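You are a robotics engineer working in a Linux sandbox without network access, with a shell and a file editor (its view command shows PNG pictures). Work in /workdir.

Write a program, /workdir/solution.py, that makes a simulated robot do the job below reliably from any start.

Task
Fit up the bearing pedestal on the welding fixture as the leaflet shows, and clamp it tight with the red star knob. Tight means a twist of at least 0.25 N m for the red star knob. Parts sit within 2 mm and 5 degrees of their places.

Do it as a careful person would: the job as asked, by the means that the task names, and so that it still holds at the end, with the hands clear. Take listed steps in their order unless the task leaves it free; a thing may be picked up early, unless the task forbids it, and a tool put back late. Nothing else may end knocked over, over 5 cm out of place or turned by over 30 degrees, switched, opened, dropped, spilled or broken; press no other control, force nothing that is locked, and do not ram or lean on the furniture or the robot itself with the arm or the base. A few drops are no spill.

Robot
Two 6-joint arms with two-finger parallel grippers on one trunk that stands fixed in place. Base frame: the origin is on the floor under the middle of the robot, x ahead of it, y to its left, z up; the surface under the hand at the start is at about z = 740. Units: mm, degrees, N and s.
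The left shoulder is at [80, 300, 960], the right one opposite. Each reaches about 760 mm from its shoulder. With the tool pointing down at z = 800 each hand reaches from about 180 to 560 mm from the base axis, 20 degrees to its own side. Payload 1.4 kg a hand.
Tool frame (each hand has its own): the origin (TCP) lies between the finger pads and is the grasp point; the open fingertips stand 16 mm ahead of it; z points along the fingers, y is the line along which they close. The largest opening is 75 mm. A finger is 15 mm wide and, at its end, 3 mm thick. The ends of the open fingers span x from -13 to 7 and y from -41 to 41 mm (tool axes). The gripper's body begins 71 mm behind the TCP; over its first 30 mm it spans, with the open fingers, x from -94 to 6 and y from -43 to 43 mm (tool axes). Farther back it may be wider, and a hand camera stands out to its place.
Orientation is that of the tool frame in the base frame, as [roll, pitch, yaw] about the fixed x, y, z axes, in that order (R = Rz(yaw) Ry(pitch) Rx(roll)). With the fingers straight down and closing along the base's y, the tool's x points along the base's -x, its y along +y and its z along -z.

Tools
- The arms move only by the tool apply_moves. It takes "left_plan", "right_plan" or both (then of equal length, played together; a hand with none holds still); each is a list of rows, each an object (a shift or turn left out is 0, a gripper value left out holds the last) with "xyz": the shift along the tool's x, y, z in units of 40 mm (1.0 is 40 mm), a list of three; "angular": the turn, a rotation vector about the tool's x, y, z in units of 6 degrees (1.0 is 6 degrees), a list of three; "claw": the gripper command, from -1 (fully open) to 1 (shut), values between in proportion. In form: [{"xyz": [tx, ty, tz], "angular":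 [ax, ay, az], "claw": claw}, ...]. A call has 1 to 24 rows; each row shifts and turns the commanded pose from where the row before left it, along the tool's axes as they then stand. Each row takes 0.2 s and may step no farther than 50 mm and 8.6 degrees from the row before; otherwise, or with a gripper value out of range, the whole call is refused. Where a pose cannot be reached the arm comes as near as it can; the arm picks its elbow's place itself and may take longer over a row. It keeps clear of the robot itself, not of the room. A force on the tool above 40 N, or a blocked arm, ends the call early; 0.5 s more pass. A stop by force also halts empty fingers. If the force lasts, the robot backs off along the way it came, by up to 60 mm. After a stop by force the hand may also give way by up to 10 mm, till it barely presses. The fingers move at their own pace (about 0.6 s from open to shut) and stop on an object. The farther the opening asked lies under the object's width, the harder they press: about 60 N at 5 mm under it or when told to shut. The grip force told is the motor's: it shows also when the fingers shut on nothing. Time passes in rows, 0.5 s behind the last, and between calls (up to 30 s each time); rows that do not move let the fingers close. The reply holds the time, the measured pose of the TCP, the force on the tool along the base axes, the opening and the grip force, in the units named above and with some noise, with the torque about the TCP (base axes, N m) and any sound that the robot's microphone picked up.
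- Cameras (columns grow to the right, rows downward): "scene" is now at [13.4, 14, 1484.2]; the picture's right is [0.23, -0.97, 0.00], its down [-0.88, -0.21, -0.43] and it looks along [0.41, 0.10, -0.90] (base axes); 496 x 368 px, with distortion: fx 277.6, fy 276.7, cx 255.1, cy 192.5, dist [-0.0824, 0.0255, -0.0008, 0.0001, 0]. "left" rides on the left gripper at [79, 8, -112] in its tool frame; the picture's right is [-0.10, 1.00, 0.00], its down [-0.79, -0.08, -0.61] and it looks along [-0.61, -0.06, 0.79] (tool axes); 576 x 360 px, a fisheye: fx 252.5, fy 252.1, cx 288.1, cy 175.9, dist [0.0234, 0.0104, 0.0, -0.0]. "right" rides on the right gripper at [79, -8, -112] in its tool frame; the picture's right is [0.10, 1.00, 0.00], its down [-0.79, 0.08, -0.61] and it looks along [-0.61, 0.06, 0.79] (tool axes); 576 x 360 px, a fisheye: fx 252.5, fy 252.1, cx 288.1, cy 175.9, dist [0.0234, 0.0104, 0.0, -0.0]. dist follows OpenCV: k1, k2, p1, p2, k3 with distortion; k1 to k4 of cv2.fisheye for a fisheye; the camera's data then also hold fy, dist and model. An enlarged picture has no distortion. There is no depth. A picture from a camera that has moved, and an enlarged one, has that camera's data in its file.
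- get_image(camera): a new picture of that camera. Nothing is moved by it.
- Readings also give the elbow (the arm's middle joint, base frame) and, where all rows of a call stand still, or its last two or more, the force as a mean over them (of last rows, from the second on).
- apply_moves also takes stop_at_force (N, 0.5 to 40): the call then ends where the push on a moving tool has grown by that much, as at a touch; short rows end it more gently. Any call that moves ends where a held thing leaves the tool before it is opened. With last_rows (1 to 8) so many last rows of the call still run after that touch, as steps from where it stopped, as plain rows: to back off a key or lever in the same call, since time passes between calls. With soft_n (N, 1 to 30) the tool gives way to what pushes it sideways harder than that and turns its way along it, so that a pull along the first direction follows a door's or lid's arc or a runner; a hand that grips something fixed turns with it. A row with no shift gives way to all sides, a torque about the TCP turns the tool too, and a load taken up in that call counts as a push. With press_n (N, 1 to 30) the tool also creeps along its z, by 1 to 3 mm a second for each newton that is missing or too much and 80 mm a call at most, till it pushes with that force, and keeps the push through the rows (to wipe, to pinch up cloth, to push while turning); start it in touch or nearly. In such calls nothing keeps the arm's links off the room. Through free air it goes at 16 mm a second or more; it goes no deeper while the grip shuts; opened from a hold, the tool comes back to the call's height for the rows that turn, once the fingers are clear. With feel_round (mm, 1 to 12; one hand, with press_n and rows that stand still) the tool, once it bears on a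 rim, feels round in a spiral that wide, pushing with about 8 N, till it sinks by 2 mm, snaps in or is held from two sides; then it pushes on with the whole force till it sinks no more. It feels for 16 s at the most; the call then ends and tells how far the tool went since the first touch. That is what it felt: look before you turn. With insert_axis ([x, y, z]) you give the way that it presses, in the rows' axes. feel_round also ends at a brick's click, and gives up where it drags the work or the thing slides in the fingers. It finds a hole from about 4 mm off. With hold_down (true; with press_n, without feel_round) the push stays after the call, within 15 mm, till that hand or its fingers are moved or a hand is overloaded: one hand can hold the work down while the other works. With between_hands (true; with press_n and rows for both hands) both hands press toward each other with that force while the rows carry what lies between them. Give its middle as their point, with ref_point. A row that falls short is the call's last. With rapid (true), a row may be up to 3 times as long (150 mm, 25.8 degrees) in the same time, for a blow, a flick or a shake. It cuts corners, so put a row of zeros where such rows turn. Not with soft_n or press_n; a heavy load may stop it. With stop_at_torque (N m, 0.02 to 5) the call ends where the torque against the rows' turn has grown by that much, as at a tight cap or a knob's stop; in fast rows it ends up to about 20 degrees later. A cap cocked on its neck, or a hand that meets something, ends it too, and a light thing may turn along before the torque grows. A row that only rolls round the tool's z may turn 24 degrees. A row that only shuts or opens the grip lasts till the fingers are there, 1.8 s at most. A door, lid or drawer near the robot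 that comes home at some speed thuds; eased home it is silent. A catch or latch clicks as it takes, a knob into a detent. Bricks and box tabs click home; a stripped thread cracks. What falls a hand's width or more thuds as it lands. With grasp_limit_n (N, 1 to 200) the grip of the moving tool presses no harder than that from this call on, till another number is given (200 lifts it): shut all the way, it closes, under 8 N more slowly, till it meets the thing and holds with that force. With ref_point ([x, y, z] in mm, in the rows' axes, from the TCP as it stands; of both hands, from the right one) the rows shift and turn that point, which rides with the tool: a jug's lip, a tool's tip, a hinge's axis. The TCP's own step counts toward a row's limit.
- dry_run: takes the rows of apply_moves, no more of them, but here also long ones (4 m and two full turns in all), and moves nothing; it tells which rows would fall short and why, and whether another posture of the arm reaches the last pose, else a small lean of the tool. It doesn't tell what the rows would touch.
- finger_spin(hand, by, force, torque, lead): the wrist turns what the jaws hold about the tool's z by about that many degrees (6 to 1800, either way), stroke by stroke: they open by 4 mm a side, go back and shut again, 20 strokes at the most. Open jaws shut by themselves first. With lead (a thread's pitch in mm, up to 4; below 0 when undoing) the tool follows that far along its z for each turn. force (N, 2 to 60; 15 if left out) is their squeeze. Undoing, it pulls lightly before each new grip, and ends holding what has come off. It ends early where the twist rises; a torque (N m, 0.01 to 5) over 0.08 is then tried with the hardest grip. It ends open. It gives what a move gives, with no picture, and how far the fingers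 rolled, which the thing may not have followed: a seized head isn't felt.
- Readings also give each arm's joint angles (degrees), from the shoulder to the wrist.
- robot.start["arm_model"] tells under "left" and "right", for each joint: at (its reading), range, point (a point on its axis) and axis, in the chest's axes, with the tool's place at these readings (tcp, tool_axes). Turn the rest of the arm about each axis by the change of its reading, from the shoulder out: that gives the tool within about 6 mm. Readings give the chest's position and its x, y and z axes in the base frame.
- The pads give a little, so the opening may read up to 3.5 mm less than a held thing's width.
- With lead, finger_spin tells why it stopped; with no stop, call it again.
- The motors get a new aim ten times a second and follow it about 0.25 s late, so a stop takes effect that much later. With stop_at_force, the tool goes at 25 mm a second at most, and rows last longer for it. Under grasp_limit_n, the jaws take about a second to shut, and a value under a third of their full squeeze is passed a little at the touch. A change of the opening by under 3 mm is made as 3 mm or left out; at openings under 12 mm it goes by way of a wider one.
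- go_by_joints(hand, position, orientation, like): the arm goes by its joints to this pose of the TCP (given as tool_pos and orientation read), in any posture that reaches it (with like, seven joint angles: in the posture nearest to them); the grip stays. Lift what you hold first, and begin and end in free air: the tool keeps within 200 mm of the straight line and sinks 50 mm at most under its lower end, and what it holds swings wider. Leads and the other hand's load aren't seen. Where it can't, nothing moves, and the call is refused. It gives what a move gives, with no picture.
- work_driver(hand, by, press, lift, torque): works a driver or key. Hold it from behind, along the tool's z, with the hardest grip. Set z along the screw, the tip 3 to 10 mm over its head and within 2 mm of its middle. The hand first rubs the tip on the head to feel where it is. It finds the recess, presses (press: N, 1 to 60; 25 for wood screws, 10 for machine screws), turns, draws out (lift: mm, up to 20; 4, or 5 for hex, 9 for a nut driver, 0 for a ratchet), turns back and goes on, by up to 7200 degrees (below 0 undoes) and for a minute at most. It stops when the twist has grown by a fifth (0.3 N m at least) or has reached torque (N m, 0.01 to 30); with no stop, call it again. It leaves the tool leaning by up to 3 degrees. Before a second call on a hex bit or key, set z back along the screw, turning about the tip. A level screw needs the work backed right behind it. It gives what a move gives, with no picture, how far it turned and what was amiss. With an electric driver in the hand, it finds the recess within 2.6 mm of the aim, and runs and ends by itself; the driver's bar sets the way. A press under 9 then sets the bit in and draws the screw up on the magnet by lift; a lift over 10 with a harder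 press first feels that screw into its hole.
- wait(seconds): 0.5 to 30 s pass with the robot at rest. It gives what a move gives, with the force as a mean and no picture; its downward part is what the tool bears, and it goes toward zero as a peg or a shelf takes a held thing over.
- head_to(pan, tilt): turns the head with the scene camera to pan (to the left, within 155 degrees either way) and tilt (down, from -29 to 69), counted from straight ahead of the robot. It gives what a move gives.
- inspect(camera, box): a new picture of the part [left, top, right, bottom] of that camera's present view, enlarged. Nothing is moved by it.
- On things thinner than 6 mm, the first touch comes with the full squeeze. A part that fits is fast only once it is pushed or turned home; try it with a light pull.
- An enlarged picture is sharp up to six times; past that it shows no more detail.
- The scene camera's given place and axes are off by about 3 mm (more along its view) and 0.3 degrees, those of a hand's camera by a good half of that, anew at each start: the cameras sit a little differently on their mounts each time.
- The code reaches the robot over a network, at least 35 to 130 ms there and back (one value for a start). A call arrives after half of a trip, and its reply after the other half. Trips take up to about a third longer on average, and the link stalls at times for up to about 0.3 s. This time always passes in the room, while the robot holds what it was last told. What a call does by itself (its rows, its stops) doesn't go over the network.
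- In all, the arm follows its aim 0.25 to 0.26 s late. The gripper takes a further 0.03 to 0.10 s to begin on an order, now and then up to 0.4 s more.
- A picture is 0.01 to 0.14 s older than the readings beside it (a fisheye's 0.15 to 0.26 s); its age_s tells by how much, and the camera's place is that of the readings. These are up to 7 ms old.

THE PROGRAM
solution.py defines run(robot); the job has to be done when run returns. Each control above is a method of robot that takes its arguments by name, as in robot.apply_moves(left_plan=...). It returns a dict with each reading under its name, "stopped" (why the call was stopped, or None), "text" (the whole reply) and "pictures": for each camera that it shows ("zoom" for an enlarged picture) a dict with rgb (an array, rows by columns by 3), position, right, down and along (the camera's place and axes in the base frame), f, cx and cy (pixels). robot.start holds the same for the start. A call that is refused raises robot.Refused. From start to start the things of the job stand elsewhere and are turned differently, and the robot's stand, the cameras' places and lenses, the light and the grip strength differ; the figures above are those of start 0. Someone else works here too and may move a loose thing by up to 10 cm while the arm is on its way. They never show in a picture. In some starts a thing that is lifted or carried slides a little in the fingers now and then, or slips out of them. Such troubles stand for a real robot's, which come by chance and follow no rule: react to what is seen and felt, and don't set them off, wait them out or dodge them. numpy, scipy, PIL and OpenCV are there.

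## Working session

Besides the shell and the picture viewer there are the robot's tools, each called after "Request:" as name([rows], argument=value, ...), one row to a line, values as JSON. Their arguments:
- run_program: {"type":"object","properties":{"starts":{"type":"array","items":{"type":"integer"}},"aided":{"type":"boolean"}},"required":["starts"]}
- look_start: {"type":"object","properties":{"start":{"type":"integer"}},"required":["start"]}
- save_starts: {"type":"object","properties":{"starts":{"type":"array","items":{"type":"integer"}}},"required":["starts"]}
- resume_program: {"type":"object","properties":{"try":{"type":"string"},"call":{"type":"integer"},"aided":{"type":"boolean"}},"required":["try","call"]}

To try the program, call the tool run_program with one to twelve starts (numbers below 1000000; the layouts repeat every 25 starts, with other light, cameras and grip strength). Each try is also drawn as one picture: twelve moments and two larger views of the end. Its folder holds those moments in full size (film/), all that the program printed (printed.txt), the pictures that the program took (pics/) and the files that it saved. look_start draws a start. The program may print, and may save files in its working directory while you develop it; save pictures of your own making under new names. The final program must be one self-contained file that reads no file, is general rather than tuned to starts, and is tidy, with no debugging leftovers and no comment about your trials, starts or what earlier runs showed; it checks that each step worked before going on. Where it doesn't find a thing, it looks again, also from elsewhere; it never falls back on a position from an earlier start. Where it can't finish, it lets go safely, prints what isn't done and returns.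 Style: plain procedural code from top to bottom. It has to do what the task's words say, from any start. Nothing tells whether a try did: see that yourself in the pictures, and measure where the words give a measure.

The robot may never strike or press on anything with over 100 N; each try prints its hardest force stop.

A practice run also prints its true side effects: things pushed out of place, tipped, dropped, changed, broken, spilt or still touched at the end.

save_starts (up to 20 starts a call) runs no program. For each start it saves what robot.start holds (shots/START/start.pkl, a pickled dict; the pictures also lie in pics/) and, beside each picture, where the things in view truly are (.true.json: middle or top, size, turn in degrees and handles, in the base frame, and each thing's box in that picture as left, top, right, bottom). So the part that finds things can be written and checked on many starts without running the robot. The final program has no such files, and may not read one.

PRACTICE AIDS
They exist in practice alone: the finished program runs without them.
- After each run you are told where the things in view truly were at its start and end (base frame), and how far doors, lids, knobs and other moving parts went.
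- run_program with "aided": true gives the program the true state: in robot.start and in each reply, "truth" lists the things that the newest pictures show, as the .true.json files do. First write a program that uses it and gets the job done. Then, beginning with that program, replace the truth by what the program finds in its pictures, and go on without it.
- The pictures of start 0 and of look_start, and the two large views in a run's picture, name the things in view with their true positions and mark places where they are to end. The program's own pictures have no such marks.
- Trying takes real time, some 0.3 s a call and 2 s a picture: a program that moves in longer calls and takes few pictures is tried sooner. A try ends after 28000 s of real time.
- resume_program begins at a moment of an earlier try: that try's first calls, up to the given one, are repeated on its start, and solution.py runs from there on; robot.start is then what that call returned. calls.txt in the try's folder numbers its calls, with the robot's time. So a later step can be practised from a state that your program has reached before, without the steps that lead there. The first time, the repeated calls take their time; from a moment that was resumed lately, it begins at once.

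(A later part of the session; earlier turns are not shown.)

View /tmp/a.png

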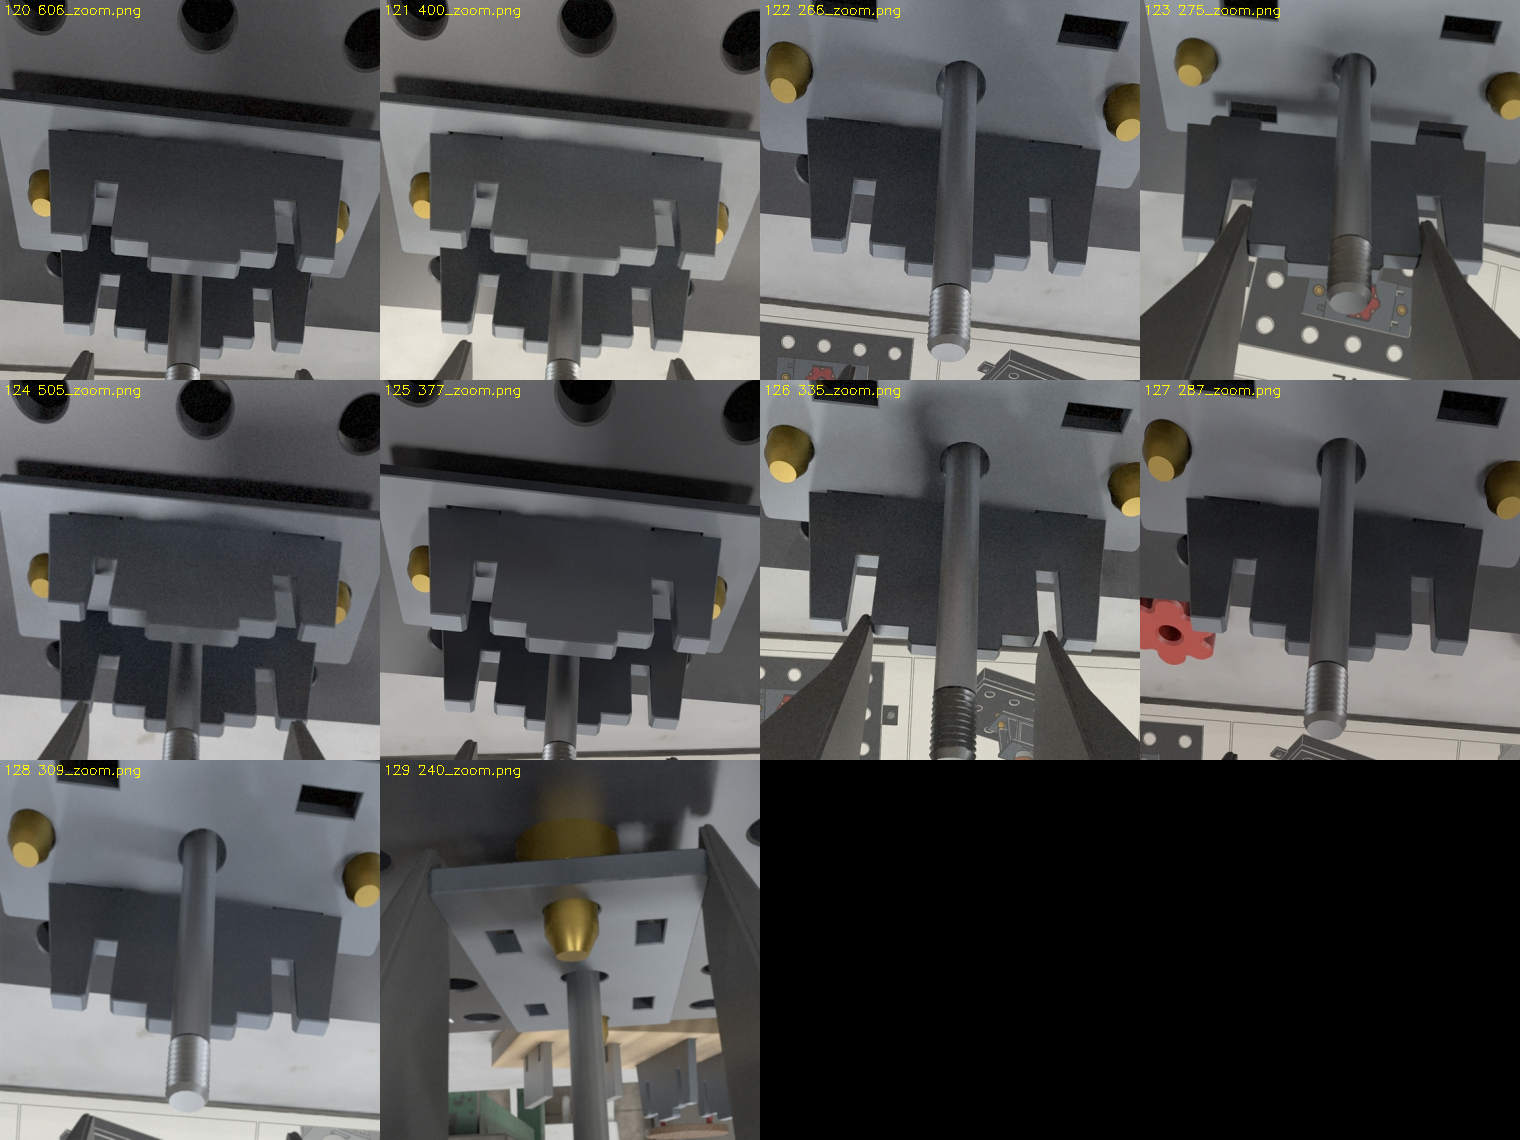

